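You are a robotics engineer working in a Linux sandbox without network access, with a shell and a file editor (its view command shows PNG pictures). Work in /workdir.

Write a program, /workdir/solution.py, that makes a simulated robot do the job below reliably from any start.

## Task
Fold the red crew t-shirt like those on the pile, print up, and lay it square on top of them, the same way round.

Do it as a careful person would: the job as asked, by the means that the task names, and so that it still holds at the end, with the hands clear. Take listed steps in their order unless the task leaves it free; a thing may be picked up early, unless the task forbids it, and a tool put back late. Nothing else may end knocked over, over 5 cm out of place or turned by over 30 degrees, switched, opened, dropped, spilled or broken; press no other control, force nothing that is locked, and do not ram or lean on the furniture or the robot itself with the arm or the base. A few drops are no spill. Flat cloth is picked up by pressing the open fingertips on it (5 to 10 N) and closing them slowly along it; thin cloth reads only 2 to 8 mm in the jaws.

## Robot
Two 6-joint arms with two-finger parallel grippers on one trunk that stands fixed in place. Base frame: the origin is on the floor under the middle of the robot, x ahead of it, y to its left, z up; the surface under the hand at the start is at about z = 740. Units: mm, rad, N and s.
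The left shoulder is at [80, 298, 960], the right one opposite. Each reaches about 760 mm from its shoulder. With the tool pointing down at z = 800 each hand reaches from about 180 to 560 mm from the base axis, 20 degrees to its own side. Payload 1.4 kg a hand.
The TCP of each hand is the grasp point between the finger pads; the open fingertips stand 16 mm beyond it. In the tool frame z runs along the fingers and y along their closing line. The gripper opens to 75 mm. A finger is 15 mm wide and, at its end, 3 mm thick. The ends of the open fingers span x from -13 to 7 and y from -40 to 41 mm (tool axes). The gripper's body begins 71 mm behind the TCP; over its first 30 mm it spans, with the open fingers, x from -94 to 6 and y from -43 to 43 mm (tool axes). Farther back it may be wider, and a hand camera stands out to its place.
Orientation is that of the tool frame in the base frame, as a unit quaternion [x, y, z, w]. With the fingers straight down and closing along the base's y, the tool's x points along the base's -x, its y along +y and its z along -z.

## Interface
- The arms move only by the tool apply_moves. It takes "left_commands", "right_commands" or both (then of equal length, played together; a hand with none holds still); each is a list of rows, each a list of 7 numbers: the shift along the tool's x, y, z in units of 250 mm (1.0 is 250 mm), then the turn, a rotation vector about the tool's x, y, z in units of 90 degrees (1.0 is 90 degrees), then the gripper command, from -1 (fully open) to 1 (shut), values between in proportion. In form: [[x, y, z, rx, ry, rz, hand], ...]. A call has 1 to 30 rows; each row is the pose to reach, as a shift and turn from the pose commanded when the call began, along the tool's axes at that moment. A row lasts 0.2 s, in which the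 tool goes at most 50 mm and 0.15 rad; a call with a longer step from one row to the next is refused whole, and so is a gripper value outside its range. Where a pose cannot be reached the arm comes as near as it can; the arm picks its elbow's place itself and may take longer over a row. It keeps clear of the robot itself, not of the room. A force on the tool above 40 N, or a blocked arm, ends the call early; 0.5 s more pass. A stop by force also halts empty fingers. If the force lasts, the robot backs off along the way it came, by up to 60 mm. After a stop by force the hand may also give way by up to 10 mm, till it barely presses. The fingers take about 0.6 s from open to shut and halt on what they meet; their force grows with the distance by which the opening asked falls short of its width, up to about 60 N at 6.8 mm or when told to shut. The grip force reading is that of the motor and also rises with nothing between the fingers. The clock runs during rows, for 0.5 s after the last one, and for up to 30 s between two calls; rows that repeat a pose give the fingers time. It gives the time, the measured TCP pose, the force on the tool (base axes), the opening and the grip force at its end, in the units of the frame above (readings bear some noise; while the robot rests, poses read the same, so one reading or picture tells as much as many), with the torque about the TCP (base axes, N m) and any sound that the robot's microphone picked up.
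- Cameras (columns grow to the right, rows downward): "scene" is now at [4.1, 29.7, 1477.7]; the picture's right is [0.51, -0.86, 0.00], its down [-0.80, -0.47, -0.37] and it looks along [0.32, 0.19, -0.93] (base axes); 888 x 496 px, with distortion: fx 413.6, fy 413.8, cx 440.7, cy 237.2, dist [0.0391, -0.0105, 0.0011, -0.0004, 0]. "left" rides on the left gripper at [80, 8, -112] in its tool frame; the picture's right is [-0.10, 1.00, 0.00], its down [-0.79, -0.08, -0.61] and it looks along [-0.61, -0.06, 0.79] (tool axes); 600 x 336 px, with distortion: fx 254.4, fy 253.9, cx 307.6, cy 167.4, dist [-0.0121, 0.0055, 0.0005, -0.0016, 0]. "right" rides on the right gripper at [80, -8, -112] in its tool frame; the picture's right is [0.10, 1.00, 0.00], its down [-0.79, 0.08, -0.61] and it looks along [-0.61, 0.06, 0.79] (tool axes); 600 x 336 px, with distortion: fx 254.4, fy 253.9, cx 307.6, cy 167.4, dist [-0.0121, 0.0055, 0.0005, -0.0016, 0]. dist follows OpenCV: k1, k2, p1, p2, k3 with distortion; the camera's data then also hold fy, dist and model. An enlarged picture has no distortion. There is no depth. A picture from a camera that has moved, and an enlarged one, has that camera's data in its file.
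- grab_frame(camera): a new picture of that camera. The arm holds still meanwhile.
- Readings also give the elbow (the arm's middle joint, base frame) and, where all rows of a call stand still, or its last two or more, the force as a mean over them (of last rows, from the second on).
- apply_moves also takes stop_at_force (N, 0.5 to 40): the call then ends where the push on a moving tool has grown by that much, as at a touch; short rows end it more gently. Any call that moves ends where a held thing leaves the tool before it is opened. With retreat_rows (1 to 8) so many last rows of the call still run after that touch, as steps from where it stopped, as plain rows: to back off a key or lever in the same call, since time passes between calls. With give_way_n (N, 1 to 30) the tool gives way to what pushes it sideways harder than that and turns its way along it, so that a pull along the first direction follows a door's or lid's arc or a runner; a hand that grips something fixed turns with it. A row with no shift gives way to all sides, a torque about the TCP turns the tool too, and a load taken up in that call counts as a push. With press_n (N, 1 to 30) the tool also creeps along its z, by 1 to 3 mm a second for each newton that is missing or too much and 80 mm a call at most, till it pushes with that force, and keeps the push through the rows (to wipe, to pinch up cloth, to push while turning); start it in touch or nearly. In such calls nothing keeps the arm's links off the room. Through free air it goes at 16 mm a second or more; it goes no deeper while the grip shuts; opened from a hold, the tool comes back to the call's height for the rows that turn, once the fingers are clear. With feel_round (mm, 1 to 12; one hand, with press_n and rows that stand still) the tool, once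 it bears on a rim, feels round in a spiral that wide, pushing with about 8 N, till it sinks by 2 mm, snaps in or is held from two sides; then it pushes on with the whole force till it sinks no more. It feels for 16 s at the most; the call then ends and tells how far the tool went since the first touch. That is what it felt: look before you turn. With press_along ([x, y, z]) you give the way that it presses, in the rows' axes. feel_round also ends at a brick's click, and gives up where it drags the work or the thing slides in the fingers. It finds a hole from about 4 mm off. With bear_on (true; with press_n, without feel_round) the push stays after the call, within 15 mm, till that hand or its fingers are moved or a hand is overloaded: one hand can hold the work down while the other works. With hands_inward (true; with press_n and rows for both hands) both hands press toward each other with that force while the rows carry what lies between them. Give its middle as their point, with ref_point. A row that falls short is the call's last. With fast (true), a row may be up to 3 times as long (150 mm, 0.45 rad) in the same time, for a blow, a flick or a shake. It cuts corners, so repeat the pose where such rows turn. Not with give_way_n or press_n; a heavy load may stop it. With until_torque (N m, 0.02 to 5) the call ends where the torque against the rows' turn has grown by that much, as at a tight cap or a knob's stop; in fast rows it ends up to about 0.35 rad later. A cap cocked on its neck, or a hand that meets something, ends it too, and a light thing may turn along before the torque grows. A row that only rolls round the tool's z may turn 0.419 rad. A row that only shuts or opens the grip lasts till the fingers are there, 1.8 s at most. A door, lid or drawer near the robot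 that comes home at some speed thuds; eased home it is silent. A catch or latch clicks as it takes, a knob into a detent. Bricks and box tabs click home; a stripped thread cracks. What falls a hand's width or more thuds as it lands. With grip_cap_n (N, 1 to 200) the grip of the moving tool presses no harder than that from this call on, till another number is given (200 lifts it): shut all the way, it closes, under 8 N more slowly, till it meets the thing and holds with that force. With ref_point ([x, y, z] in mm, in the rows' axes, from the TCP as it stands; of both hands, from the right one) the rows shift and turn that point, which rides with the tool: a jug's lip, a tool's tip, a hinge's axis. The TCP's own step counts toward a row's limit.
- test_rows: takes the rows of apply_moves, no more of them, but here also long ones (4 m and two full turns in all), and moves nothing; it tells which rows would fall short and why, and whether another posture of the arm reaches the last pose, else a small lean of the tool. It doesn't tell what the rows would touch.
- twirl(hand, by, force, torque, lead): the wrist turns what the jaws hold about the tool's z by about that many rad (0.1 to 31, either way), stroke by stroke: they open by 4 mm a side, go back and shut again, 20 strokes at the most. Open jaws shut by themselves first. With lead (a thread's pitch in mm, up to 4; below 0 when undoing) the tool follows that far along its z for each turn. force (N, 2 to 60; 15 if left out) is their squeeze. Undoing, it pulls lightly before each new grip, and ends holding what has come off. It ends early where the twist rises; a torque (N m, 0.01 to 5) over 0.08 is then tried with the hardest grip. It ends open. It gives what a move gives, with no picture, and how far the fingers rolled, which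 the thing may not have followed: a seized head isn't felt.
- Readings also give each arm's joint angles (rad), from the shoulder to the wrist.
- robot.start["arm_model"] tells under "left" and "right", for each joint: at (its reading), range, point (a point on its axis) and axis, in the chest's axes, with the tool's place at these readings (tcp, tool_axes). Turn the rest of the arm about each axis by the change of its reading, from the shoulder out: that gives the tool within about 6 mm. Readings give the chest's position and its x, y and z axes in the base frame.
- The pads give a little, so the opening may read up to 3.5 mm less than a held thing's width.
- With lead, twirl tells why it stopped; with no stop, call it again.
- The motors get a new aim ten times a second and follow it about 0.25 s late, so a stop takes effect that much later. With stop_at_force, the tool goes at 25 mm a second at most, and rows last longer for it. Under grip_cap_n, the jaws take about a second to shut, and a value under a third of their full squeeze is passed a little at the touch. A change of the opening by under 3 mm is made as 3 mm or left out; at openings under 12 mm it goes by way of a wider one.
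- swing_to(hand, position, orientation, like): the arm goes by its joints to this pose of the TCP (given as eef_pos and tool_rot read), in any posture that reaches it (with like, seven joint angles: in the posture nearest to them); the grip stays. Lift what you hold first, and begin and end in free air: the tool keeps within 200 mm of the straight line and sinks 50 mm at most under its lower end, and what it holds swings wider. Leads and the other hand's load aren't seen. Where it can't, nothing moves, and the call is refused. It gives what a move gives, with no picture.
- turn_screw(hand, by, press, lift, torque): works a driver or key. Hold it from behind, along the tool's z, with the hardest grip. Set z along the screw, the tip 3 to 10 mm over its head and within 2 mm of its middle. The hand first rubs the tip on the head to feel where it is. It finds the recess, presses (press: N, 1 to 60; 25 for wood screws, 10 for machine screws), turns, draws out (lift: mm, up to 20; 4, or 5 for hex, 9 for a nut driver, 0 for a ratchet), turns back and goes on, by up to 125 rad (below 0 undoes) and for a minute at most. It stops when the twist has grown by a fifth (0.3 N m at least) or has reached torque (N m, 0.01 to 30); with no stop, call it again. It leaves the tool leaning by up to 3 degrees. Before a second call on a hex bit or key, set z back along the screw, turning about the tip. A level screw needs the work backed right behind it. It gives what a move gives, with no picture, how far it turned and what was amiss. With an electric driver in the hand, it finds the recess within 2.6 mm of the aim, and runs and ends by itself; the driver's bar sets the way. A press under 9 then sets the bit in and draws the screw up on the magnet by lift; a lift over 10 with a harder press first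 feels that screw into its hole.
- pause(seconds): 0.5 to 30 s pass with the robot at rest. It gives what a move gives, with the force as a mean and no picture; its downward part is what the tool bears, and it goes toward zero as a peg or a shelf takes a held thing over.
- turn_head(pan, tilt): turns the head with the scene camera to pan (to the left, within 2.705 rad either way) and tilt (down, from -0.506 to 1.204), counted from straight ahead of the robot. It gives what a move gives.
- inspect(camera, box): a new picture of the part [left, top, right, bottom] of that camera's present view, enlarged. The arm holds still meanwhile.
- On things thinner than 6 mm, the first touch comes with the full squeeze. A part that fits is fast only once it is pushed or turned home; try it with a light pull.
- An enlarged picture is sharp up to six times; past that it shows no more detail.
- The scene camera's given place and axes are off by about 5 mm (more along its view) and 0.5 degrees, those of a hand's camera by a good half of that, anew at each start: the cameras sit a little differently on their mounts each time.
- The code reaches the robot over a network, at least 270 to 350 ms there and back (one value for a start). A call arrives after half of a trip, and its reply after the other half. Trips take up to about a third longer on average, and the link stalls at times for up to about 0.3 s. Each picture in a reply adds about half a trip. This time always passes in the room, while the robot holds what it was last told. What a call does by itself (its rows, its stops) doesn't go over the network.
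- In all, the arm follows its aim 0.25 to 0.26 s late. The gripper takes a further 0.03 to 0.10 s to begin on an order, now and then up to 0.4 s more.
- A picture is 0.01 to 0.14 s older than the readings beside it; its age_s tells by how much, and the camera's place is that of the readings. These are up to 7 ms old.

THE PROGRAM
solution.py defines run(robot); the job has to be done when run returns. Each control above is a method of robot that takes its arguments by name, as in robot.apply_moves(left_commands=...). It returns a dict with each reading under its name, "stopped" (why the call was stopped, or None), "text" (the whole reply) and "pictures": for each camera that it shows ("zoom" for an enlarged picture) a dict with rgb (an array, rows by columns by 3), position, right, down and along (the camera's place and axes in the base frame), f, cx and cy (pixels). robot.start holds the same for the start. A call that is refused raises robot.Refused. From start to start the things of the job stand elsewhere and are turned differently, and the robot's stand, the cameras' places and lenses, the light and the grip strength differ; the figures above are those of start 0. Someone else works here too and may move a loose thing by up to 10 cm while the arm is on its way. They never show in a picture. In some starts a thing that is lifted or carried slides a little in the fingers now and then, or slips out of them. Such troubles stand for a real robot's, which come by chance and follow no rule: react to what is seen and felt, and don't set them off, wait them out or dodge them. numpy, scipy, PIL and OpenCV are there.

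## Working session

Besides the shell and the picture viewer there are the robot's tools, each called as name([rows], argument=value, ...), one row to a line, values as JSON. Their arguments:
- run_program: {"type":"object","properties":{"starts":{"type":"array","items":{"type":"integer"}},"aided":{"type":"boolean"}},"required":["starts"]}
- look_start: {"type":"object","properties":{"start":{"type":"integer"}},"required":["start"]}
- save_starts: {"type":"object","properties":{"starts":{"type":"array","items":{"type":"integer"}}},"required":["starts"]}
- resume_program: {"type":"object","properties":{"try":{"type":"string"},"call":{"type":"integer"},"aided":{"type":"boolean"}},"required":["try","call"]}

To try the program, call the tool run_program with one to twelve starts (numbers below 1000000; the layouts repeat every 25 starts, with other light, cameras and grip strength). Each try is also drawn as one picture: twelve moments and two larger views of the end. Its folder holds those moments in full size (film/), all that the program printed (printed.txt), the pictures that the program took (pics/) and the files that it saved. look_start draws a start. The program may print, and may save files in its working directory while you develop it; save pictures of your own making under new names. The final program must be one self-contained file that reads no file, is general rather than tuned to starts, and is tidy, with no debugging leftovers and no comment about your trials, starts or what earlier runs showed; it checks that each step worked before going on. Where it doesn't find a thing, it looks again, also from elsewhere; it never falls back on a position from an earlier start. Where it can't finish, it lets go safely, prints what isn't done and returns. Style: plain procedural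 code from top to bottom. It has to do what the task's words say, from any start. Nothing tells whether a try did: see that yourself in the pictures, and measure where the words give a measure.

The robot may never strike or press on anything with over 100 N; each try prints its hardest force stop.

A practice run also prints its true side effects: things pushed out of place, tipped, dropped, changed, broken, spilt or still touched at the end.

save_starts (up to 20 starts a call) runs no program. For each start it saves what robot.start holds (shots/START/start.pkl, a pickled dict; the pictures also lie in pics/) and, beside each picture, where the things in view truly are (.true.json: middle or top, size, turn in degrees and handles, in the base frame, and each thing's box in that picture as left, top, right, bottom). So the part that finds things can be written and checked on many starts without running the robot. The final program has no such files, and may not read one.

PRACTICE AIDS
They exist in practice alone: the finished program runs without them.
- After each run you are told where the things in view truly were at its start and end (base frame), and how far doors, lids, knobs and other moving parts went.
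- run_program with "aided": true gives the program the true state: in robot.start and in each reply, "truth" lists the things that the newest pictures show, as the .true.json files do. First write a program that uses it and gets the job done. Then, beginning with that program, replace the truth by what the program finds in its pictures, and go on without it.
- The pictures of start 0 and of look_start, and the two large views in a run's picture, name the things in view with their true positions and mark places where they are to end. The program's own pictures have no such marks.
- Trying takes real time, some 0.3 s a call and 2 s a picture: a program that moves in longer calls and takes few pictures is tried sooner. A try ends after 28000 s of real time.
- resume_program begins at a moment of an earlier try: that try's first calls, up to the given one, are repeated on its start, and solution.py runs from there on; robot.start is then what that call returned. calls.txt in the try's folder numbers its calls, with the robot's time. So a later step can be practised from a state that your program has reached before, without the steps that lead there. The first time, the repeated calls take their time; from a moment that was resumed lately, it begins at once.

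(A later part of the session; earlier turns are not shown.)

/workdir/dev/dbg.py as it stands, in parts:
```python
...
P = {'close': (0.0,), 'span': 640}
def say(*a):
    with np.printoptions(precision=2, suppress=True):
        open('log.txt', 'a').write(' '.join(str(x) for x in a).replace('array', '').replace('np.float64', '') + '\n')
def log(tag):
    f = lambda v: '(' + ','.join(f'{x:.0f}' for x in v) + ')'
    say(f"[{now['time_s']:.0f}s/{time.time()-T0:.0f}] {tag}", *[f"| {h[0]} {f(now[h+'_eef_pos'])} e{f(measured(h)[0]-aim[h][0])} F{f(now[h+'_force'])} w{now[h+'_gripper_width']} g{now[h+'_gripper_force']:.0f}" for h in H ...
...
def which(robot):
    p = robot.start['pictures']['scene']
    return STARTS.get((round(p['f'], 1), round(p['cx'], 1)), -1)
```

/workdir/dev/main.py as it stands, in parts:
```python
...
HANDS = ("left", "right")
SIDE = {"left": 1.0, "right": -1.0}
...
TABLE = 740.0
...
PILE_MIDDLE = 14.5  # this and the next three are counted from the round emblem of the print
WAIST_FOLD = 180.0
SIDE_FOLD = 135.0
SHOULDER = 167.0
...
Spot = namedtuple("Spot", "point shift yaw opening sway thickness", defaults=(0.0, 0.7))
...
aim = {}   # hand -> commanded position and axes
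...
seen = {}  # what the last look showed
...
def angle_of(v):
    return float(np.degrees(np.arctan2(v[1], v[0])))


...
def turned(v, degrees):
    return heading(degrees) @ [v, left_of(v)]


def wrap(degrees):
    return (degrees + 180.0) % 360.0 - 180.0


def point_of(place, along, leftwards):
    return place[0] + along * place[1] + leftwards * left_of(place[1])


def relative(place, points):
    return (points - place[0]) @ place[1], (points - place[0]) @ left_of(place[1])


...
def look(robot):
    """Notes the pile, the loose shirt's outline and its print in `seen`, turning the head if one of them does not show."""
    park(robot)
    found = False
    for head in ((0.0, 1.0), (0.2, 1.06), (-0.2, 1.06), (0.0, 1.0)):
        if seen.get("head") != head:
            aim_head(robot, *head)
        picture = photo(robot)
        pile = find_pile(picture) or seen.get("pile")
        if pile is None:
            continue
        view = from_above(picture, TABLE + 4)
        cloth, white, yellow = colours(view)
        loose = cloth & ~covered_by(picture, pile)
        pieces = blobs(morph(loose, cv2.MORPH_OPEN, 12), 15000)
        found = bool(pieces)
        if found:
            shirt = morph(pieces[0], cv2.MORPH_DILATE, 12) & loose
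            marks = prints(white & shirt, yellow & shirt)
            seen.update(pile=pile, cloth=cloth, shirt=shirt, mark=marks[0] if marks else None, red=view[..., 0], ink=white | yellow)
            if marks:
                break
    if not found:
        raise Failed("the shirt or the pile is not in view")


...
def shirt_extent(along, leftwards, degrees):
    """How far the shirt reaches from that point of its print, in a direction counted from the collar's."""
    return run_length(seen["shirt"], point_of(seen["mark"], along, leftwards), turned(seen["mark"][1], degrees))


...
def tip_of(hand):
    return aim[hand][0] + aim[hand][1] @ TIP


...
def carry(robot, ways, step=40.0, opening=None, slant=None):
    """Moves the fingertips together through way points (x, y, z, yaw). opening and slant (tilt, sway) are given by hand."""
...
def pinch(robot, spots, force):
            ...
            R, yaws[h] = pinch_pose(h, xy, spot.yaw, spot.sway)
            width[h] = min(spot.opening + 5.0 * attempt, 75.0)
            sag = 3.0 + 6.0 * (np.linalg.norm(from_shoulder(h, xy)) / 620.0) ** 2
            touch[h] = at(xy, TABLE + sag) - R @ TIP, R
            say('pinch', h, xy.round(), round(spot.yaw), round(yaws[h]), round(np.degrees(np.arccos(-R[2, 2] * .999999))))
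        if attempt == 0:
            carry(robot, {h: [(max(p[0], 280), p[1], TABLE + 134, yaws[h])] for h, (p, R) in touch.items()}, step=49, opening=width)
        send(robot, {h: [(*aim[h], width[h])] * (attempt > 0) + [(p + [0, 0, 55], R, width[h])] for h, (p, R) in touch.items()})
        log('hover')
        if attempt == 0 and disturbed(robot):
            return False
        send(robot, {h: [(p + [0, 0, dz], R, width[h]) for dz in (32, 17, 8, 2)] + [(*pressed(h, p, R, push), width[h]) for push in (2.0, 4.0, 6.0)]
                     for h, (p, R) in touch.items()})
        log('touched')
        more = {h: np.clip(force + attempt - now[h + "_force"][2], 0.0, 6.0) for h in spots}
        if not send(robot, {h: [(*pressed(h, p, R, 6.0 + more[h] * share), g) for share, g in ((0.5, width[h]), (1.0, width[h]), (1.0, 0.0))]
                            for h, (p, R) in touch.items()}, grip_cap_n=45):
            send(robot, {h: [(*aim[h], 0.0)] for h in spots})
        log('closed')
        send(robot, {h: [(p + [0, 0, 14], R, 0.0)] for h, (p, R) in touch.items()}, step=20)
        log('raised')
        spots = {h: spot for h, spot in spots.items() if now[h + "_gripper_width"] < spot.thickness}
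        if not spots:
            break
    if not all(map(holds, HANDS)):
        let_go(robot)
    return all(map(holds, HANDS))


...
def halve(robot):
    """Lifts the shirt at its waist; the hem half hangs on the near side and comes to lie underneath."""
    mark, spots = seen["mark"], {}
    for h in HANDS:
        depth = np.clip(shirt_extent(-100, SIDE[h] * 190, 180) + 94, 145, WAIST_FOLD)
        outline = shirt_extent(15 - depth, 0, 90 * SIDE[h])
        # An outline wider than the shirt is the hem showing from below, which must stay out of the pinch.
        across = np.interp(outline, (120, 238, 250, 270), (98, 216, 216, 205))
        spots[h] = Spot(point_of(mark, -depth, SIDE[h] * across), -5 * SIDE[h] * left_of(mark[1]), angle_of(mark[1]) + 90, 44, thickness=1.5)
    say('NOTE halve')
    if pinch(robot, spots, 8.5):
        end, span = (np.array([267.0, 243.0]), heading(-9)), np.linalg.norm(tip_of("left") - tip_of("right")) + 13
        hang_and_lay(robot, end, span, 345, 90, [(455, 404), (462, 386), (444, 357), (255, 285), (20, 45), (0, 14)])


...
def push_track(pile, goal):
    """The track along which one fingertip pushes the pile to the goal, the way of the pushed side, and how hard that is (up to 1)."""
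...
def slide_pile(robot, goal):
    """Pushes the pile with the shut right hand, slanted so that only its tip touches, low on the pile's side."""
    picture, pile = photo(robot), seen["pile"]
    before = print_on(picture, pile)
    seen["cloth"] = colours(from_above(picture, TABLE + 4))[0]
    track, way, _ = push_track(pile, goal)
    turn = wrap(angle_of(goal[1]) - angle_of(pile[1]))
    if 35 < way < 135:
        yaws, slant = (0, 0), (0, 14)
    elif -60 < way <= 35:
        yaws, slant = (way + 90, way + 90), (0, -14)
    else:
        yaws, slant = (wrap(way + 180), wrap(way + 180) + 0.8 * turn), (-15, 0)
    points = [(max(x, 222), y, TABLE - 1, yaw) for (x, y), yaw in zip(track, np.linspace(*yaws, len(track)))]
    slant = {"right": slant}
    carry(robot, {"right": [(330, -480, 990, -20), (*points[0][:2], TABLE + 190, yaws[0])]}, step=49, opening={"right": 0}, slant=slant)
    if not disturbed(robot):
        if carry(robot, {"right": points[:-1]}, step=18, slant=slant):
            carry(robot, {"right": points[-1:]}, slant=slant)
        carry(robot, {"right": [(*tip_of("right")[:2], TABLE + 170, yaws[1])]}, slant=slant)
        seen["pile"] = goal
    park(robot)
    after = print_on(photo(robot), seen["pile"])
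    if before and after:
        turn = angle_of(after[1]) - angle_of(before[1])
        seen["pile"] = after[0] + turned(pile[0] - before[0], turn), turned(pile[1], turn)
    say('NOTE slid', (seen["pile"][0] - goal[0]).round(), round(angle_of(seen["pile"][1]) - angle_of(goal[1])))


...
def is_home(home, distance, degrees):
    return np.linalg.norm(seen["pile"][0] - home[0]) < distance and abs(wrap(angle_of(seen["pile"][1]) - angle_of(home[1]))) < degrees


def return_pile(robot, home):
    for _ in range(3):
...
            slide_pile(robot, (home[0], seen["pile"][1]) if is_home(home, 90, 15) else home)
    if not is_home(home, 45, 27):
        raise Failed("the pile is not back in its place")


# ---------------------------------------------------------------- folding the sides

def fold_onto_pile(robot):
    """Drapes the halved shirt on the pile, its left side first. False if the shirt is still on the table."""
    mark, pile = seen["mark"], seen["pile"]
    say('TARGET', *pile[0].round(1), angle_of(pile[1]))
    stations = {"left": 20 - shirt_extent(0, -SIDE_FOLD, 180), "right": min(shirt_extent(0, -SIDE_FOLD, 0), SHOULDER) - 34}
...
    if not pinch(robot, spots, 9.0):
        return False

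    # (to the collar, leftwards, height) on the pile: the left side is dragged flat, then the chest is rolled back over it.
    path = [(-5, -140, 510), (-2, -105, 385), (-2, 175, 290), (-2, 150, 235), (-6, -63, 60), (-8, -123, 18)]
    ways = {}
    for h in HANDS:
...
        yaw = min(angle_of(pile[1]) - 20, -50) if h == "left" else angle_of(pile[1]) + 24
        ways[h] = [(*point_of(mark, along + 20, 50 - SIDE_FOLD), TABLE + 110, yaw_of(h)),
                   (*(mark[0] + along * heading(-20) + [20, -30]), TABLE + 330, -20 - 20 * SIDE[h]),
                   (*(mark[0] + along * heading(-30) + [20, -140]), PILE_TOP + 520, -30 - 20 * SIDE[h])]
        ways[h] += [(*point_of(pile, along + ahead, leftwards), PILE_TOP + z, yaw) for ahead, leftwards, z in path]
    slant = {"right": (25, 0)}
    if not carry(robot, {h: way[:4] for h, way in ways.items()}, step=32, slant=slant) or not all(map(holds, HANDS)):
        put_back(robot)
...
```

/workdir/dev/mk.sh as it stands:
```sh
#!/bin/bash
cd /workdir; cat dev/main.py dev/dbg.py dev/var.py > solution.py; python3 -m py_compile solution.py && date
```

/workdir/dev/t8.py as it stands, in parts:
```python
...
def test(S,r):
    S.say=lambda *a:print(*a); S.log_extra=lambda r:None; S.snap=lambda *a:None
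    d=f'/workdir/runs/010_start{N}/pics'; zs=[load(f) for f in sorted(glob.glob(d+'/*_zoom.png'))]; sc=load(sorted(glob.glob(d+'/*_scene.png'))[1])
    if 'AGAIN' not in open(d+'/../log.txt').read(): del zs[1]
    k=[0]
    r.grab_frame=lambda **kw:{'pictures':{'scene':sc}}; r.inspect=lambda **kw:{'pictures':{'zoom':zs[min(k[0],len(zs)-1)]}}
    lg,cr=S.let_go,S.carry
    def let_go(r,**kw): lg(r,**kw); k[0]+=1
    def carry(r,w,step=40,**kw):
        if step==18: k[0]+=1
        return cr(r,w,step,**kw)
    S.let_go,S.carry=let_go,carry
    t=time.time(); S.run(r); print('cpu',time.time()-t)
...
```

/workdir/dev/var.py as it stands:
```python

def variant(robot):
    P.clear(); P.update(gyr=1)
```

```bash
cd /workdir; python3 - <<'EOF'
s=open('dev/main.py').read()
def rep(a,b,n=1):
    global s
    assert s.count(a)==n,(a,s.count(a))
    s=s.replace(a,b)
rep("WAIST_FOLD = 180.0","WAIST_FOLD = 177.0")
rep("TABLE - 1, yaw) for (x, y), yaw","TABLE + 5, yaw) for (x, y), yaw")
rep('''def return_pile(robot, home):
    for _ in range(3):
        if not is_home(home, 30, 20):
            slide_pile(robot, (home[0], seen["pile"][1]) if is_home(home, 90, 15) else home)
''','''def return_pile(robot, home):
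    """Slides the pile home. The first push goes only half of the way, so that the second can make up for its error."""
    for push in range(4):
        middle, up = seen["pile"]
        turn = wrap(angle_of(home[1]) - angle_of(up))
        if push == 0 and not is_home(home, 90, 180):
            slide_pile(robot, (middle + 0.45 * turned(home[0] - middle, -0.175 * turn), turned(up, 0.65 * turn)))
        elif not is_home(home, 25, 15):
            miss = min(range(-15, 16), key=lambda m: 50 * max(push_track(seen["pile"], (home[0], turned(home[1], m)))[2], 1.0) + abs(m))
            slide_pile(robot, (home[0], turned(home[1], miss)))
''')
rep('''    stations = {"left": 20 - shirt_extent(0, -SIDE_FOLD, 180), "right": min(shirt_extent(0, -SIDE_FOLD, 0), SHOULDER) - 34}
    spots = {"left": Spot(point_of(mark, stations["left"], -SIDE_FOLD), 5 * mark[1], -20, 50),
             "right": Spot(point_of(mark, stations["right"], -SIDE_FOLD), -12 * mark[1], angle_of(mark[1]) + 24, 58, thickness=3.7)}
''','''    waist = shirt_extent(0, -SIDE_FOLD, 180)
    hem = P['hem'] - 2 * waist
    spots = {"left": Spot(point_of(mark, 20 - waist, -SIDE_FOLD), 5 * mark[1], -20, 50),
             "right": Spot(point_of(mark, np.clip(hem, 80, SHOULDER - 34), -SIDE_FOLD), -12 * mark[1], angle_of(mark[1]) + 24, P['b'], thickness=2.5)}
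''')
rep("along = stations[h] - 11 * SIDE[h]","along = relative(mark, tip_of(h)[:2])[0] - 10 * SIDE[h]")
rep("        log('hover')\n","        log('hover')\n        log_cal(robot, 'hover', spots)\n")
rep("        log('touched')\n","        log('touched')\n        log_cal(robot, 'touched', spots)\n")
rep("        log('closed')\n","        log('closed')\n        log_cal(robot, 'closed', spots)\n")
rep("    say('NOTE halve')\n","    say('NOTE halve')\n    log_views(robot)\n")
open('dev/main.py','w').write(s)
open('dev/var.py','w').write('''
import pickle
VARIANTS = {s: dict(hem=(440, 460)[i % 2], b=(50, 58)[i // 2 % 2]) for i, s in enumerate([0, 1, 2, 5, 7, 9, 11, 12, 14, 16, 17, 18])}
CAL = []
def variant(robot):
    P.clear(); P.update(VARIANTS.get(which(robot), VARIANTS[1]), gyr=1); say(P)
def log_cal(robot, tag, hands):
    for h in hands:
        r = robot.grab_frame(camera=h)
        pic = dict(r['pictures'][h])
        CAL.append(dict(tag=tag, hand=h, lifts=seen['lifts'], time=r['time_s'], pic=pic, q=r[h + '_joint angles'], pos=r[h + '_eef_pos'], rot=r[h + '_tool_rot'],
                        F=r[h + '_force'], M=r[h + '_moment'], w=r[h + '_gripper_width'], aim=aim[h], head=seen['picture'], mark=seen['mark'], pile=seen['pile']))
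    pickle.dump(CAL, open('cal.pkl', 'wb'))
def log_views(robot):
    mark = seen['mark']
    for along, across, z, yaw in ((-100, 190, 190, 60), (-175, 216, 134, 45)):
        carry(robot, {h: [(*point_of(mark, along, SIDE[h] * across), TABLE + z, -SIDE[h] * yaw)] for h in HANDS}, step=49, opening={h: 0 for h in HANDS})
        log_cal(robot, 'view%d' % z, HANDS)
''')
s=open('dev/main.py').read()
rep("seen.update(pile=pile, cloth=cloth,","seen.update(picture=picture, pile=pile, cloth=cloth,")
open('dev/main.py','w').write(s)
t=open('dev/t8.py').read()
t=t.replace("S.snap=lambda *a:None","S.snap=lambda *a:None; S.log_cal=lambda *a:None")
open('dev/t8.py','w').write(t)
EOF
bash dev/mk.sh; python3 dev/t8.py 11 2>&1 | cut -c1-200 | tail -16
```

```text
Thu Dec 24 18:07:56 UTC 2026
rumple [427.07019837 180.82362983] -5 creases 1244.0 shoulders 166.0 neck 195.0 seams 245.0
lengths [161.0, 163.0, 163.0] unevenness 0.41
disturbed 0.0
NOTE slid [10.  4.] 0
pile (array([ 516.68389361, -270.30770279]), -37.44407482738615) 3.546860652083991
rumple [427.07200267 180.82534552] -5 creases 1264.0 shoulders 166.0 neck 194.0 seams 245.0
lengths [159.0, 163.0, 162.0] unevenness 0.42
TARGET 516.7 -270.3 -37.44407482738615
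pinch left [276.  58.] -20 -20 0
pinch right [535.  36.] 19 19 24
disturbed 0.0
NOTE check [-29. -17.] 5 [ 177. -202.  157. -160.]
disturbed 0.0
NOTE slid [-14. -52.] 9
cpu 3.547137498855591
start 11 time 153.2
```

run_program(starts=[0,1,2,5,7,9,11,12,14,16,17,18], aided=true)

```text
start 0: the program crashed; ended at 12 s after 7 calls; force stops 0; side effects: none; picture: runs/016_start0/film.png
truly, at the start (base frame, mm): red crew t-shirt middle [478.0, 155.0, 757.0], its own corners (two of the hem, then the upper outer ends) [[236.0, 265.0, 742.0], [375.0, -86.0, 742.0], [610.0, -15.0, 766.0], [487.0, 338.0, 753.0]], the middle of its top edge [653.0, 185.0, 742.0], 45% lying open; folded crew t-shirt middle [536.0, -340.0, 769.0], turned -80.0 degrees; folded crew t-shirt middle [538.0, -327.0, 749.0], turned -83.0 degrees
truly, at the end (base frame, mm): red crew t-shirt middle [478.0, 155.0, 757.0], its own corners (two of the hem, then the upper outer ends) [[236.0, 265.0, 742.0], [375.0, -86.0, 742.0], [610.0, -15.0, 766.0], [487.0, 338.0, 753.0]], the middle of its top edge [653.0, 185.0, 742.0], 45% lying open; folded crew t-shirt middle [538.0, -327.0, 749.0], turned -83.0 degrees; folded crew t-shirt middle [536.0, -340.0, 769.0], turned -80.0 degrees
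Traceback (most recent call last):
  File "solution.py", line 747, in run
    spread_and_halve(robot)
    ~~~~~~~~~~~~~~~~^^^^^^^
  File "solution.py", line 573, in spread_and_halve
    step(robot)
    ~~~~^^^^^^^
  File "solution.py", line 536, in spread
    if pinch(robot, spots, 8.0):
       ~~~~~^^^^^^^^^^^^^^^^^^^
  File "solution.py", line 461, in pinch
    log_cal(robot, 'hover', spots)
    ~~~~~~~^^^^^^^^^^^^^^^^^^^^^^^
  File "solution.py", line 800, in log_cal
    CAL.append(dict(tag=tag, hand=h, lifts=seen['lifts'], time=r['time_s'], pic=pic, q=r[h + '_joint angles'], pos=r[h + '_eef_pos'], rot=r[h + '_tool_rot'],
                                                               ~^^^^^^^^^^
KeyError: 'time_s'

start 1: the program crashed; ended at 11 s after 7 calls; force stops 0; side effects: none; picture: runs/016_start1/film.png
truly, at the start (base frame, mm): red crew t-shirt middle [481.0, 16.0, 757.0], its own corners (two of the hem, then the upper outer ends) [[251.0, 149.0, 742.0], [354.0, -213.0, 742.0], [595.0, -166.0, 766.0], [508.0, 197.0, 753.0]], the middle of its top edge [658.0, 28.0, 742.0], 45% lying open; folded crew t-shirt middle [527.0, -475.0, 769.0], turned -89.0 degrees; folded crew t-shirt middle [532.0, -471.0, 749.0], turned -92.0 degrees
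truly, at the end (base frame, mm): red crew t-shirt middle [481.0, 16.0, 757.0], its own corners (two of the hem, then the upper outer ends) [[251.0, 149.0, 742.0], [354.0, -213.0, 742.0], [595.0, -166.0, 766.0], [508.0, 197.0, 753.0]], the middle of its top edge [658.0, 28.0, 742.0], 45% lying open; folded crew t-shirt middle [532.0, -471.0, 749.0], turned -92.0 degrees; folded crew t-shirt middle [527.0, -475.0, 769.0], turned -89.0 degrees
Traceback (most recent call last):
  File "solution.py", line 747, in run
    spread_and_halve(robot)
    ~~~~~~~~~~~~~~~~^^^^^^^
  File "solution.py", line 573, in spread_and_halve
    step(robot)
    ~~~~^^^^^^^
  File "solution.py", line 536, in spread
    if pinch(robot, spots, 8.0):
       ~~~~~^^^^^^^^^^^^^^^^^^^
  File "solution.py", line 461, in pinch
    log_cal(robot, 'hover', spots)
    ~~~~~~~^^^^^^^^^^^^^^^^^^^^^^^
  File "solution.py", line 800, in log_cal
    CAL.append(dict(tag=tag, hand=h, lifts=seen['lifts'], time=r['time_s'], pic=pic, q=r[h + '_joint angles'], pos=r[h + '_eef_pos'], rot=r[h + '_tool_rot'],
                                                               ~^^^^^^^^^^
KeyError: 'time_s'

start 2: the program crashed; ended at 11 s after 7 calls; force stops 0; side effects: none; picture: runs/016_start2/film.png
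truly, at the start (base frame, mm): red crew t-shirt middle [415.0, 130.0, 757.0], its own corners (two of the hem, then the upper outer ends) [[194.0, 278.0, 742.0], [274.0, -91.0, 742.0], [517.0, -59.0, 766.0], [453.0, 309.0, 753.0]], the middle of its top edge [592.0, 131.0, 742.0], 45% lying open; folded crew t-shirt middle [433.0, -337.0, 769.0], turned -75.0 degrees; folded crew t-shirt middle [433.0, -330.0, 749.0], turned -78.0 degrees
truly, at the end (base frame, mm): red crew t-shirt middle [415.0, 130.0, 757.0], its own corners (two of the hem, then the upper outer ends) [[194.0, 278.0, 742.0], [274.0, -91.0, 742.0], [517.0, -59.0, 766.0], [453.0, 309.0, 753.0]], the middle of its top edge [592.0, 131.0, 742.0], 45% lying open; folded crew t-shirt middle [433.0, -330.0, 749.0], turned -78.0 degrees; folded crew t-shirt middle [433.0, -337.0, 769.0], turned -75.0 degrees
Traceback (most recent call last):
  File "solution.py", line 747, in run
    spread_and_halve(robot)
    ~~~~~~~~~~~~~~~~^^^^^^^
  File "solution.py", line 573, in spread_and_halve
    step(robot)
    ~~~~^^^^^^^
  File "solution.py", line 536, in spread
    if pinch(robot, spots, 8.0):
       ~~~~~^^^^^^^^^^^^^^^^^^^
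  File "solution.py", line 461, in pinch
    log_cal(robot, 'hover', spots)
    ~~~~~~~^^^^^^^^^^^^^^^^^^^^^^^
  File "solution.py", line 800, in log_cal
    CAL.append(dict(tag=tag, hand=h, lifts=seen['lifts'], time=r['time_s'], pic=pic, q=r[h + '_joint angles'], pos=r[h + '_eef_pos'], rot=r[h + '_tool_rot'],
                                                               ~^^^^^^^^^^
KeyError: 'time_s'

start 5: the program crashed; ended at 11 s after 7 calls; force stops 0; side effects: none; picture: runs/016_start5/film.png
truly, at the start (base frame, mm): red crew t-shirt middle [476.0, 36.0, 757.0], its own corners (two of the hem, then the upper outer ends) [[243.0, 166.0, 742.0], [352.0, -195.0, 742.0], [592.0, -145.0, 766.0], [499.0, 217.0, 753.0]], the middle of its top edge [652.0, 51.0, 742.0], 46% lying open; folded crew t-shirt middle [424.0, -433.0, 769.0], turned -77.0 degrees; folded crew t-shirt middle [425.0, -424.0, 749.0], turned -80.0 degrees
truly, at the end (base frame, mm): red crew t-shirt middle [476.0, 36.0, 757.0], its own corners (two of the hem, then the upper outer ends) [[243.0, 166.0, 742.0], [352.0, -195.0, 742.0], [592.0, -145.0, 766.0], [499.0, 217.0, 753.0]], the middle of its top edge [652.0, 51.0, 742.0], 46% lying open; folded crew t-shirt middle [424.0, -433.0, 769.0], turned -77.0 degrees; folded crew t-shirt middle [425.0, -424.0, 749.0], turned -80.0 degrees
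Traceback (most recent call last):
  File "solution.py", line 747, in run
    spread_and_halve(robot)
    ~~~~~~~~~~~~~~~~^^^^^^^
  File "solution.py", line 573, in spread_and_halve
    step(robot)
    ~~~~^^^^^^^
  File "solution.py", line 536, in spread
    if pinch(robot, spots, 8.0):
       ~~~~~^^^^^^^^^^^^^^^^^^^
  File "solution.py", line 461, in pinch
    log_cal(robot, 'hover', spots)
    ~~~~~~~^^^^^^^^^^^^^^^^^^^^^^^
  File "solution.py", line 800, in log_cal
    CAL.append(dict(tag=tag, hand=h, lifts=seen['lifts'], time=r['time_s'], pic=pic, q=r[h + '_joint angles'], pos=r[h + '_eef_pos'], rot=r[h + '_tool_rot'],
                                                               ~^^^^^^^^^^
KeyError: 'time_s'

start 7: the program crashed; ended at 11 s after 7 calls; force stops 0; side effects: none; picture: runs/016_start7/film.png
truly, at the start (base frame, mm): red crew t-shirt middle [470.0, -24.0, 757.0], its own corners (two of the hem, then the upper outer ends) [[243.0, 115.0, 742.0], [337.0, -250.0, 742.0], [579.0, -209.0, 766.0], [501.0, 156.0, 753.0]], the middle of its top edge [647.0, -16.0, 742.0], 45% lying open; folded crew t-shirt middle [470.0, -487.0, 769.0], turned -96.0 degrees; folded crew t-shirt middle [475.0, -489.0, 749.0], turned -98.0 degrees
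truly, at the end (base frame, mm): red crew t-shirt middle [470.0, -24.0, 757.0], its own corners (two of the hem, then the upper outer ends) [[243.0, 115.0, 742.0], [337.0, -250.0, 742.0], [579.0, -209.0, 766.0], [501.0, 156.0, 753.0]], the middle of its top edge [647.0, -16.0, 742.0], 45% lying open; folded crew t-shirt middle [475.0, -489.0, 749.0], turned -98.0 degrees; folded crew t-shirt middle [470.0, -487.0, 769.0], turned -96.0 degrees
Traceback (most recent call last):
  File "solution.py", line 747, in run
    spread_and_halve(robot)
    ~~~~~~~~~~~~~~~~^^^^^^^
  File "solution.py", line 573, in spread_and_halve
    step(robot)
    ~~~~^^^^^^^
  File "solution.py", line 536, in spread
    if pinch(robot, spots, 8.0):
       ~~~~~^^^^^^^^^^^^^^^^^^^
  File "solution.py", line 461, in pinch
    log_cal(robot, 'hover', spots)
    ~~~~~~~^^^^^^^^^^^^^^^^^^^^^^^
  File "solution.py", line 800, in log_cal
    CAL.append(dict(tag=tag, hand=h, lifts=seen['lifts'], time=r['time_s'], pic=pic, q=r[h + '_joint angles'], pos=r[h + '_eef_pos'], rot=r[h + '_tool_rot'],
                                                               ~^^^^^^^^^^
KeyError: 'time_s'

start 9: the program crashed; ended at 12 s after 7 calls; force stops 0; side effects: none; picture: runs/016_start9/film.png
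truly, at the start (base frame, mm): red crew t-shirt middle [513.0, 157.0, 757.0], its own corners (two of the hem, then the upper outer ends) [[292.0, 305.0, 742.0], [372.0, -64.0, 742.0], [615.0, -32.0, 766.0], [551.0, 336.0, 753.0]], the middle of its top edge [690.0, 158.0, 742.0], 45% lying open; folded crew t-shirt middle [513.0, -342.0, 769.0], turned -91.0 degrees; folded crew t-shirt middle [519.0, -341.0, 749.0], turned -94.0 degrees
truly, at the end (base frame, mm): red crew t-shirt middle [513.0, 157.0, 757.0], its own corners (two of the hem, then the upper outer ends) [[292.0, 305.0, 742.0], [372.0, -64.0, 742.0], [615.0, -32.0, 766.0], [551.0, 336.0, 753.0]], the middle of its top edge [690.0, 158.0, 742.0], 45% lying open; folded crew t-shirt middle [519.0, -341.0, 749.0], turned -94.0 degrees; folded crew t-shirt middle [513.0, -342.0, 769.0], turned -91.0 degrees
Traceback (most recent call last):
  File "solution.py", line 747, in run
    spread_and_halve(robot)
    ~~~~~~~~~~~~~~~~^^^^^^^
  File "solution.py", line 573, in spread_and_halve
    step(robot)
    ~~~~^^^^^^^
  File "solution.py", line 536, in spread
    if pinch(robot, spots, 8.0):
       ~~~~~^^^^^^^^^^^^^^^^^^^
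  File "solution.py", line 461, in pinch
    log_cal(robot, 'hover', spots)
    ~~~~~~~^^^^^^^^^^^^^^^^^^^^^^^
  File "solution.py", line 800, in log_cal
    CAL.append(dict(tag=tag, hand=h, lifts=seen['lifts'], time=r['time_s'], pic=pic, q=r[h + '_joint angles'], pos=r[h + '_eef_pos'], rot=r[h + '_tool_rot'],
                                                               ~^^^^^^^^^^
KeyError: 'time_s'

start 11: the program crashed; ended at 11 s after 7 calls; force stops 0; side effects: none; picture: runs/016_start11/film.png
truly, at the start (base frame, mm): red crew t-shirt middle [473.0, 103.0, 757.0], its own corners (two of the hem, then the upper outer ends) [[241.0, 234.0, 742.0], [348.0, -128.0, 742.0], [589.0, -78.0, 766.0], [497.0, 284.0, 753.0]], the middle of its top edge [649.0, 117.0, 742.0], 45% lying open; folded crew t-shirt middle [478.0, -356.0, 769.0], turned -95.0 degrees; folded crew t-shirt middle [482.0, -359.0, 749.0], turned -97.0 degrees
truly, at the end (base frame, mm): red crew t-shirt middle [473.0, 103.0, 757.0], its own corners (two of the hem, then the upper outer ends) [[241.0, 234.0, 742.0], [348.0, -128.0, 742.0], [589.0, -78.0, 766.0], [497.0, 284.0, 753.0]], the middle of its top edge [649.0, 117.0, 742.0], 45% lying open; folded crew t-shirt middle [482.0, -359.0, 749.0], turned -97.0 degrees; folded crew t-shirt middle [478.0, -356.0, 769.0], turned -95.0 degrees
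Traceback (most recent call last):
  File "solution.py", line 747, in run
    spread_and_halve(robot)
    ~~~~~~~~~~~~~~~~^^^^^^^
  File "solution.py", line 573, in spread_and_halve
    step(robot)
    ~~~~^^^^^^^
  File "solution.py", line 536, in spread
    if pinch(robot, spots, 8.0):
       ~~~~~^^^^^^^^^^^^^^^^^^^
  File "solution.py", line 461, in pinch
    log_cal(robot, 'hover', spots)
    ~~~~~~~^^^^^^^^^^^^^^^^^^^^^^^
  File "solution.py", line 800, in log_cal
    CAL.append(dict(tag=tag, hand=h, lifts=seen['lifts'], time=r['time_s'], pic=pic, q=r[h + '_joint angles'], pos=r[h + '_eef_pos'], rot=r[h + '_tool_rot'],
                                                               ~^^^^^^^^^^
KeyError: 'time_s'

start 12: the program crashed; ended at 11 s after 7 calls; force stops 0; side effects: none; picture: runs/016_start12/film.png
truly, at the start (base frame, mm): red crew t-shirt middle [455.0, 108.0, 757.0], its own corners (two of the hem, then the upper outer ends) [[227.0, 244.0, 742.0], [326.0, -120.0, 742.0], [567.0, -76.0, 766.0], [483.0, 289.0, 753.0]], the middle of its top edge [632.0, 118.0, 742.0], 45% lying open
truly, at the end (base frame, mm): red crew t-shirt middle [455.0, 108.0, 757.0], its own corners (two of the hem, then the upper outer ends) [[227.0, 244.0, 742.0], [326.0, -120.0, 742.0], [567.0, -76.0, 766.0], [483.0, 289.0, 753.0]], the middle of its top edge [632.0, 118.0, 742.0], 45% lying open; folded crew t-shirt middle [510.0, -412.0, 749.0], turned -99.0 degrees; folded crew t-shirt middle [506.0, -410.0, 769.0], turned -96.0 degrees
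Traceback (most recent call last):
  File "solution.py", line 747, in run
    spread_and_halve(robot)
    ~~~~~~~~~~~~~~~~^^^^^^^
  File "solution.py", line 573, in spread_and_halve
    step(robot)
    ~~~~^^^^^^^
  File "solution.py", line 536, in spread
    if pinch(robot, spots, 8.0):
       ~~~~~^^^^^^^^^^^^^^^^^^^
  File "solution.py", line 461, in pinch
    log_cal(robot, 'hover', spots)
    ~~~~~~~^^^^^^^^^^^^^^^^^^^^^^^
  File "solution.py", line 800, in log_cal
    CAL.append(dict(tag=tag, hand=h, lifts=seen['lifts'], time=r['time_s'], pic=pic, q=r[h + '_joint angles'], pos=r[h + '_eef_pos'], rot=r[h + '_tool_rot'],
                                                               ~^^^^^^^^^^
KeyError: 'time_s'

start 14: the program crashed; ended at 12 s after 7 calls; force stops 0; side effects: none; picture: runs/016_start14/film.png
truly, at the start (base frame, mm): red crew t-shirt middle [471.0, 136.0, 757.0], its own corners (two of the hem, then the upper outer ends) [[247.0, 280.0, 742.0], [333.0, -87.0, 742.0], [576.0, -51.0, 766.0], [505.0, 316.0, 753.0]], the middle of its top edge [648.0, 140.0, 742.0], 45% lying open; folded crew t-shirt middle [422.0, -346.0, 769.0], turned -80.0 degrees; folded crew t-shirt middle [424.0, -334.0, 749.0], turned -82.0 degrees
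truly, at the end (base frame, mm): red crew t-shirt middle [471.0, 136.0, 757.0], its own corners (two of the hem, then the upper outer ends) [[247.0, 280.0, 742.0], [333.0, -87.0, 742.0], [576.0, -51.0, 766.0], [505.0, 316.0, 753.0]], the middle of its top edge [648.0, 140.0, 742.0], 45% lying open; folded crew t-shirt middle [424.0, -334.0, 749.0], turned -82.0 degrees; folded crew t-shirt middle [422.0, -346.0, 769.0], turned -80.0 degrees
Traceback (most recent call last):
  File "solution.py", line 747, in run
    spread_and_halve(robot)
    ~~~~~~~~~~~~~~~~^^^^^^^
  File "solution.py", line 573, in spread_and_halve
    step(robot)
    ~~~~^^^^^^^
  File "solution.py", line 536, in spread
    if pinch(robot, spots, 8.0):
       ~~~~~^^^^^^^^^^^^^^^^^^^
  File "solution.py", line 461, in pinch
    log_cal(robot, 'hover', spots)
    ~~~~~~~^^^^^^^^^^^^^^^^^^^^^^^
  File "solution.py", line 800, in log_cal
    CAL.append(dict(tag=tag, hand=h, lifts=seen['lifts'], time=r['time_s'], pic=pic, q=r[h + '_joint angles'], pos=r[h + '_eef_pos'], rot=r[h + '_tool_rot'],
                                                               ~^^^^^^^^^^
KeyError: 'time_s'

start 16: the program crashed; ended at 12 s after 7 calls; force stops 0; side effects: none; picture: runs/016_start16/film.png
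truly, at the start (base frame, mm): red crew t-shirt middle [448.0, 99.0, 757.0], its own corners (two of the hem, then the upper outer ends) [[206.0, 208.0, 742.0], [346.0, -142.0, 742.0], [581.0, -70.0, 766.0], [456.0, 282.0, 753.0]], the middle of its top edge [623.0, 130.0, 742.0], 45% lying open; folded crew t-shirt middle [462.0, -394.0, 769.0], turned -82.0 degrees; folded crew t-shirt middle [465.0, -381.0, 749.0], turned -84.0 degrees
truly, at the end (base frame, mm): red crew t-shirt middle [448.0, 99.0, 757.0], its own corners (two of the hem, then the upper outer ends) [[206.0, 208.0, 742.0], [346.0, -142.0, 742.0], [581.0, -70.0, 766.0], [456.0, 282.0, 753.0]], the middle of its top edge [623.0, 130.0, 742.0], 45% lying open; folded crew t-shirt middle [465.0, -381.0, 749.0], turned -84.0 degrees; folded crew t-shirt middle [462.0, -394.0, 769.0], turned -82.0 degrees
Traceback (most recent call last):
  File "solution.py", line 747, in run
    spread_and_halve(robot)
    ~~~~~~~~~~~~~~~~^^^^^^^
  File "solution.py", line 573, in spread_and_halve
    step(robot)
    ~~~~^^^^^^^
  File "solution.py", line 536, in spread
    if pinch(robot, spots, 8.0):
       ~~~~~^^^^^^^^^^^^^^^^^^^
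  File "solution.py", line 461, in pinch
    log_cal(robot, 'hover', spots)
    ~~~~~~~^^^^^^^^^^^^^^^^^^^^^^^
  File "solution.py", line 800, in log_cal
    CAL.append(dict(tag=tag, hand=h, lifts=seen['lifts'], time=r['time_s'], pic=pic, q=r[h + '_joint angles'], pos=r[h + '_eef_pos'], rot=r[h + '_tool_rot'],
                                                               ~^^^^^^^^^^
KeyError: 'time_s'

start 17: the program crashed; ended at 11 s after 7 calls; force stops 0; side effects: none; picture: runs/016_start17/film.png
truly, at the start (base frame, mm): red crew t-shirt middle [437.0, 10.0, 757.0], its own corners (two of the hem, then the upper outer ends) [[220.0, 164.0, 742.0], [289.0, -207.0, 742.0], [534.0, -182.0, 766.0], [479.0, 188.0, 753.0]], the middle of its top edge [614.0, 6.0, 742.0], 45% lying open
truly, at the end (base frame, mm): red crew t-shirt middle [437.0, 10.0, 757.0], its own corners (two of the hem, then the upper outer ends) [[220.0, 164.0, 742.0], [289.0, -207.0, 742.0], [534.0, -182.0, 766.0], [479.0, 188.0, 753.0]], the middle of its top edge [614.0, 6.0, 742.0], 45% lying open; folded crew t-shirt middle [539.0, -479.0, 749.0], turned -93.0 degrees; folded crew t-shirt middle [534.0, -481.0, 769.0], turned -91.0 degrees
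Traceback (most recent call last):
  File "solution.py", line 747, in run
    spread_and_halve(robot)
    ~~~~~~~~~~~~~~~~^^^^^^^
  File "solution.py", line 573, in spread_and_halve
    step(robot)
    ~~~~^^^^^^^
  File "solution.py", line 536, in spread
    if pinch(robot, spots, 8.0):
       ~~~~~^^^^^^^^^^^^^^^^^^^
  File "solution.py", line 461, in pinch
    log_cal(robot, 'hover', spots)
    ~~~~~~~^^^^^^^^^^^^^^^^^^^^^^^
  File "solution.py", line 800, in log_cal
    CAL.append(dict(tag=tag, hand=h, lifts=seen['lifts'], time=r['time_s'], pic=pic, q=r[h + '_joint angles'], pos=r[h + '_eef_pos'], rot=r[h + '_tool_rot'],
                                                               ~^^^^^^^^^^
KeyError: 'time_s'

start 18: the program crashed; ended at 11 s after 7 calls; force stops 0; side effects: none; picture: runs/016_start18/film.png
truly, at the start (base frame, mm): red crew t-shirt middle [436.0, 8.0, 757.0], its own corners (two of the hem, then the upper outer ends) [[201.0, 133.0, 742.0], [317.0, -226.0, 742.0], [556.0, -170.0, 766.0], [456.0, 190.0, 753.0]], the middle of its top edge [612.0, 26.0, 742.0], 45% lying open; folded crew t-shirt middle [506.0, -504.0, 769.0], turned -85.0 degrees; folded crew t-shirt middle [509.0, -495.0, 749.0], turned -87.0 degrees
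truly, at the end (base frame, mm): red crew t-shirt middle [436.0, 8.0, 757.0], its own corners (two of the hem, then the upper outer ends) [[201.0, 133.0, 742.0], [317.0, -226.0, 742.0], [556.0, -170.0, 766.0], [456.0, 190.0, 753.0]], the middle of its top edge [612.0, 26.0, 742.0], 45% lying open; folded crew t-shirt middle [509.0, -495.0, 749.0], turned -87.0 degrees; folded crew t-shirt middle [506.0, -504.0, 769.0], turned -85.0 degrees
Traceback (most recent call last):
  File "solution.py", line 747, in run
    spread_and_halve(robot)
    ~~~~~~~~~~~~~~~~^^^^^^^
  File "solution.py", line 573, in spread_and_halve
    step(robot)
    ~~~~^^^^^^^
  File "solution.py", line 536, in spread
    if pinch(robot, spots, 8.0):
       ~~~~~^^^^^^^^^^^^^^^^^^^
  File "solution.py", line 461, in pinch
    log_cal(robot, 'hover', spots)
    ~~~~~~~^^^^^^^^^^^^^^^^^^^^^^^
  File "solution.py", line 800, in log_cal
    CAL.append(dict(tag=tag, hand=h, lifts=seen['lifts'], time=r['time_s'], pic=pic, q=r[h + '_joint angles'], pos=r[h + '_eef_pos'], rot=r[h + '_tool_rot'],
                                                               ~^^^^^^^^^^
KeyError: 'time_s'
```

```bash
cd /workdir; sed -i "s/r\['time_s'\]/now['time_s']/; s/r\[h + /now[h + /g" dev/var.py; sed -i 's/; S.log_cal=lambda \*a:None//; s/r.grab_frame=lambda \*\*kw:{.pictures.:{.scene.:sc}}/r.grab_frame=lambda **kw:{"pictures":{kw["camera"]:sc}}/' dev/t8.py; bash dev/mk.sh; python3 dev/t8.py 11 2>&1 | cut -c1-200 | tail -4; grep -n "now\[" dev/var.py | cut -c1-150
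```

```text
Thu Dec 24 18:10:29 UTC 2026
disturbed 0.0
NOTE slid [-14. -52.] 9
cpu 3.5989415645599365
start 11 time 153.2
11:        CAL.append(dict(tag=tag, hand=h, lifts=seen['lifts'], time=now['time_s'], pic=pic, q=now[h + '_joint angles'], pos=now[h + '_eef_pos'], rot
12:                        F=now[h + '_force'], M=now[h + '_moment'], w=now[h + '_gripper_width'], aim=aim[h], head=seen['picture'], mark=seen['mark']
```

run_program(starts=[0,1,2,5,7,9,11,12,14,16,17,18], aided=true)

```text
start 0: the program ran to its end; ended at 212 s after 101 calls; force stops 0; side effects: none; picture: runs/017_start0/film.png
truly, at the start (base frame, mm): red crew t-shirt middle [478.0, 155.0, 757.0], its own corners (two of the hem, then the upper outer ends) [[236.0, 265.0, 742.0], [375.0, -86.0, 742.0], [610.0, -15.0, 766.0], [487.0, 338.0, 753.0]], the middle of its top edge [653.0, 185.0, 742.0], 45% lying open; folded crew t-shirt middle [536.0, -340.0, 769.0], turned -80.0 degrees; folded crew t-shirt middle [538.0, -327.0, 749.0], turned -83.0 degrees
truly, at the end (base frame, mm): red crew t-shirt middle [505.0, -349.0, 791.0], its own corners (two of the hem, then the upper outer ends) [[619.0, -307.0, 790.0], [627.0, -383.0, 787.0], [560.0, -278.0, 790.0], [576.0, -413.0, 780.0]], the middle of its top edge [683.0, -298.0, 781.0], 28% lying open

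start 1: the program ran to its end; ended at 204 s after 101 calls; force stops 0; side effects: none; picture: runs/017_start1/film.png
truly, at the start (base frame, mm): red crew t-shirt middle [481.0, 16.0, 757.0], its own corners (two of the hem, then the upper outer ends) [[251.0, 149.0, 742.0], [354.0, -213.0, 742.0], [595.0, -166.0, 766.0], [508.0, 197.0, 753.0]], the middle of its top edge [658.0, 28.0, 742.0], 45% lying open; folded crew t-shirt middle [527.0, -475.0, 769.0], turned -89.0 degrees; folded crew t-shirt middle [532.0, -471.0, 749.0], turned -92.0 degrees
truly, at the end (base frame, mm): red crew t-shirt middle [520.0, -460.0, 791.0], its own corners (two of the hem, then the upper outer ends) [[686.0, -425.0, 781.0], [645.0, -501.0, 780.0], [571.0, -398.0, 789.0], [573.0, -525.0, 780.0]], the middle of its top edge [699.0, -476.0, 781.0], 27% lying open

start 2: the program ran to its end; ended at 206 s after 101 calls; force stops 0; side effects: none; picture: runs/017_start2/film.png
truly, at the start (base frame, mm): red crew t-shirt middle [415.0, 130.0, 757.0], its own corners (two of the hem, then the upper outer ends) [[194.0, 278.0, 742.0], [274.0, -91.0, 742.0], [517.0, -59.0, 766.0], [453.0, 309.0, 753.0]], the middle of its top edge [592.0, 131.0, 742.0], 45% lying open; folded crew t-shirt middle [433.0, -337.0, 769.0], turned -75.0 degrees; folded crew t-shirt middle [433.0, -330.0, 749.0], turned -78.0 degrees
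truly, at the end (base frame, mm): red crew t-shirt middle [418.0, -350.0, 790.0], its own corners (two of the hem, then the upper outer ends) [[538.0, -308.0, 782.0], [533.0, -360.0, 785.0], [477.0, -285.0, 789.0], [479.0, -418.0, 780.0]], the middle of its top edge [597.0, -296.0, 781.0], 28% lying open

start 5: the program ran to its end; ended at 225 s after 109 calls; force stops 0; side effects: none; picture: runs/017_start5/film.png
truly, at the start (base frame, mm): red crew t-shirt middle [476.0, 36.0, 757.0], its own corners (two of the hem, then the upper outer ends) [[243.0, 166.0, 742.0], [352.0, -195.0, 742.0], [592.0, -145.0, 766.0], [499.0, 217.0, 753.0]], the middle of its top edge [652.0, 51.0, 742.0], 46% lying open; folded crew t-shirt middle [424.0, -433.0, 769.0], turned -77.0 degrees; folded crew t-shirt middle [425.0, -424.0, 749.0], turned -80.0 degrees
truly, at the end (base frame, mm): red crew t-shirt middle [401.0, -427.0, 790.0], its own corners (two of the hem, then the upper outer ends) [[535.0, -384.0, 781.0], [537.0, -436.0, 783.0], [461.0, -346.0, 788.0], [463.0, -506.0, 780.0]], the middle of its top edge [578.0, -371.0, 781.0], 27% lying open; folded crew t-shirt middle [439.0, -422.0, 769.0], turned -79.0 degrees; folded crew t-shirt middle [439.0, -417.0, 749.0], turned -82.0 degrees

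start 7: the program ran to its end; ended at 225 s after 123 calls; force stops 0; side effects: none; picture: runs/017_start7/film.png
truly, at the start (base frame, mm): red crew t-shirt middle [470.0, -24.0, 757.0], its own corners (two of the hem, then the upper outer ends) [[243.0, 115.0, 742.0], [337.0, -250.0, 742.0], [579.0, -209.0, 766.0], [501.0, 156.0, 753.0]], the middle of its top edge [647.0, -16.0, 742.0], 45% lying open; folded crew t-shirt middle [470.0, -487.0, 769.0], turned -96.0 degrees; folded crew t-shirt middle [475.0, -489.0, 749.0], turned -98.0 degrees
truly, at the end (base frame, mm): red crew t-shirt middle [428.0, 224.0, 755.0], its own corners (two of the hem, then the upper outer ends) [[568.0, 407.0, 742.0], [503.0, 151.0, 741.0], [468.0, 31.0, 741.0], [509.0, 426.0, 742.0]], the middle of its top edge [577.0, 179.0, 771.0], 39% lying open; folded crew t-shirt middle [463.0, -487.0, 769.0], turned -97.0 degrees; folded crew t-shirt middle [467.0, -500.0, 749.0], turned -98.0 degrees
Not done: a place to pinch is out of reach

start 9: the program ran to its end; ended at 205 s after 101 calls; force stops 0; side effects: none; picture: runs/017_start9/film.png
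truly, at the start (base frame, mm): red crew t-shirt middle [513.0, 157.0, 757.0], its own corners (two of the hem, then the upper outer ends) [[292.0, 305.0, 742.0], [372.0, -64.0, 742.0], [615.0, -32.0, 766.0], [551.0, 336.0, 753.0]], the middle of its top edge [690.0, 158.0, 742.0], 45% lying open; folded crew t-shirt middle [513.0, -342.0, 769.0], turned -91.0 degrees; folded crew t-shirt middle [519.0, -341.0, 749.0], turned -94.0 degrees
truly, at the end (base frame, mm): red crew t-shirt middle [487.0, -335.0, 790.0], its own corners (two of the hem, then the upper outer ends) [[631.0, -307.0, 781.0], [606.0, -376.0, 780.0], [549.0, -276.0, 788.0], [543.0, -414.0, 780.0]], the middle of its top edge [676.0, -342.0, 781.0], 28% lying open

start 11: the program ran to its end; ended at 201 s after 101 calls; force stops 0; side effects: none; picture: runs/017_start11/film.png
truly, at the start (base frame, mm): red crew t-shirt middle [473.0, 103.0, 757.0], its own corners (two of the hem, then the upper outer ends) [[241.0, 234.0, 742.0], [348.0, -128.0, 742.0], [589.0, -78.0, 766.0], [497.0, 284.0, 753.0]], the middle of its top edge [649.0, 117.0, 742.0], 45% lying open; folded crew t-shirt middle [478.0, -356.0, 769.0], turned -95.0 degrees; folded crew t-shirt middle [482.0, -359.0, 749.0], turned -97.0 degrees
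truly, at the end (base frame, mm): red crew t-shirt middle [460.0, -348.0, 791.0], its own corners (two of the hem, then the upper outer ends) [[607.0, -317.0, 781.0], [587.0, -385.0, 781.0], [499.0, -289.0, 788.0], [522.0, -415.0, 780.0]], the middle of its top edge [644.0, -358.0, 781.0], 27% lying open

start 12: the program ran to its end; ended at 204 s after 101 calls; force stops 0; side effects: none; picture: runs/017_start12/film.png
truly, at the start (base frame, mm): red crew t-shirt middle [455.0, 108.0, 757.0], its own corners (two of the hem, then the upper outer ends) [[227.0, 244.0, 742.0], [326.0, -120.0, 742.0], [567.0, -76.0, 766.0], [483.0, 289.0, 753.0]], the middle of its top edge [632.0, 118.0, 742.0], 45% lying open
truly, at the end (base frame, mm): red crew t-shirt middle [492.0, -399.0, 791.0], its own corners (two of the hem, then the upper outer ends) [[641.0, -366.0, 781.0], [635.0, -440.0, 781.0], [545.0, -331.0, 788.0], [555.0, -469.0, 780.0]], the middle of its top edge [670.0, -409.0, 781.0], 26% lying open

start 14: the program ran to its end; ended at 236 s after 116 calls; force stops 0; side effects: none; picture: runs/017_start14/film.png
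truly, at the start (base frame, mm): red crew t-shirt middle [471.0, 136.0, 757.0], its own corners (two of the hem, then the upper outer ends) [[247.0, 280.0, 742.0], [333.0, -87.0, 742.0], [576.0, -51.0, 766.0], [505.0, 316.0, 753.0]], the middle of its top edge [648.0, 140.0, 742.0], 45% lying open; folded crew t-shirt middle [422.0, -346.0, 769.0], turned -80.0 degrees; folded crew t-shirt middle [424.0, -334.0, 749.0], turned -82.0 degrees
truly, at the end (base frame, mm): red crew t-shirt middle [396.0, -357.0, 795.0], its own corners (two of the hem, then the upper outer ends) [[479.0, -449.0, 781.0], [576.0, -376.0, 786.0], [449.0, -290.0, 790.0], [428.0, -428.0, 780.0]], the middle of its top edge [553.0, -265.0, 784.0], 24% lying open; folded crew t-shirt middle [429.0, -332.0, 769.0], turned -78.0 degrees
Not done: the shirt lies folded on the pile, but not square

start 16: the program ran to its end; ended at 210 s after 102 calls; force stops 1, the hardest at 40 N; side effects: none; picture: runs/017_start16/film.png
truly, at the start (base frame, mm): red crew t-shirt middle [448.0, 99.0, 757.0], its own corners (two of the hem, then the upper outer ends) [[206.0, 208.0, 742.0], [346.0, -142.0, 742.0], [581.0, -70.0, 766.0], [456.0, 282.0, 753.0]], the middle of its top edge [623.0, 130.0, 742.0], 45% lying open; folded crew t-shirt middle [462.0, -394.0, 769.0], turned -82.0 degrees; folded crew t-shirt middle [465.0, -381.0, 749.0], turned -84.0 degrees
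truly, at the end (base frame, mm): red crew t-shirt middle [357.0, -397.0, 787.0], its own corners (two of the hem, then the upper outer ends) [[173.0, -461.0, 743.0], [290.0, -409.0, 791.0], [471.0, -339.0, 785.0], [428.0, -499.0, 782.0]], the middle of its top edge [601.0, -391.0, 781.0], 30% lying open; folded crew t-shirt middle [460.0, -403.0, 769.0], turned -94.0 degrees; folded crew t-shirt middle [463.0, -406.0, 749.0], turned -95.0 degrees
Not done: no print shows on top of the pile

start 17: the program ran to its end; ended at 207 s after 101 calls; force stops 0; side effects: none; picture: runs/017_start17/film.png
truly, at the start (base frame, mm): red crew t-shirt middle [437.0, 10.0, 757.0], its own corners (two of the hem, then the upper outer ends) [[220.0, 164.0, 742.0], [289.0, -207.0, 742.0], [534.0, -182.0, 766.0], [479.0, 188.0, 753.0]], the middle of its top edge [614.0, 6.0, 742.0], 45% lying open
truly, at the end (base frame, mm): red crew t-shirt middle [499.0, -492.0, 791.0], its own corners (two of the hem, then the upper outer ends) [[655.0, -425.0, 781.0], [613.0, -518.0, 781.0], [520.0, -439.0, 789.0], [571.0, -548.0, 780.0]], the middle of its top edge [686.0, -480.0, 781.0], 28% lying open

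start 18: the program ran to its end; ended at 249 s after 117 calls; force stops 0; side effects: none; picture: runs/017_start18/film.png
truly, at the start (base frame, mm): red crew t-shirt middle [436.0, 8.0, 757.0], its own corners (two of the hem, then the upper outer ends) [[201.0, 133.0, 742.0], [317.0, -226.0, 742.0], [556.0, -170.0, 766.0], [456.0, 190.0, 753.0]], the middle of its top edge [612.0, 26.0, 742.0], 45% lying open; folded crew t-shirt middle [506.0, -504.0, 769.0], turned -85.0 degrees; folded crew t-shirt middle [509.0, -495.0, 749.0], turned -87.0 degrees
truly, at the end (base frame, mm): red crew t-shirt middle [484.0, -498.0, 796.0], its own corners (two of the hem, then the upper outer ends) [[568.0, -503.0, 792.0], [570.0, -514.0, 798.0], [534.0, -433.0, 803.0], [563.0, -553.0, 780.0]], the middle of its top edge [673.0, -470.0, 781.0], 27% lying open
truly, parts that move: top steel drawer unit drawer slides from 0 (shut) to 445 (open) mm: 0 at the start, 0 to 0 on the way, 0 at the end; second steel drawer unit drawer slides from 0 (shut) to 445 (open) mm: 0 at the start, 0 to 0 on the way, 0 at the end
```

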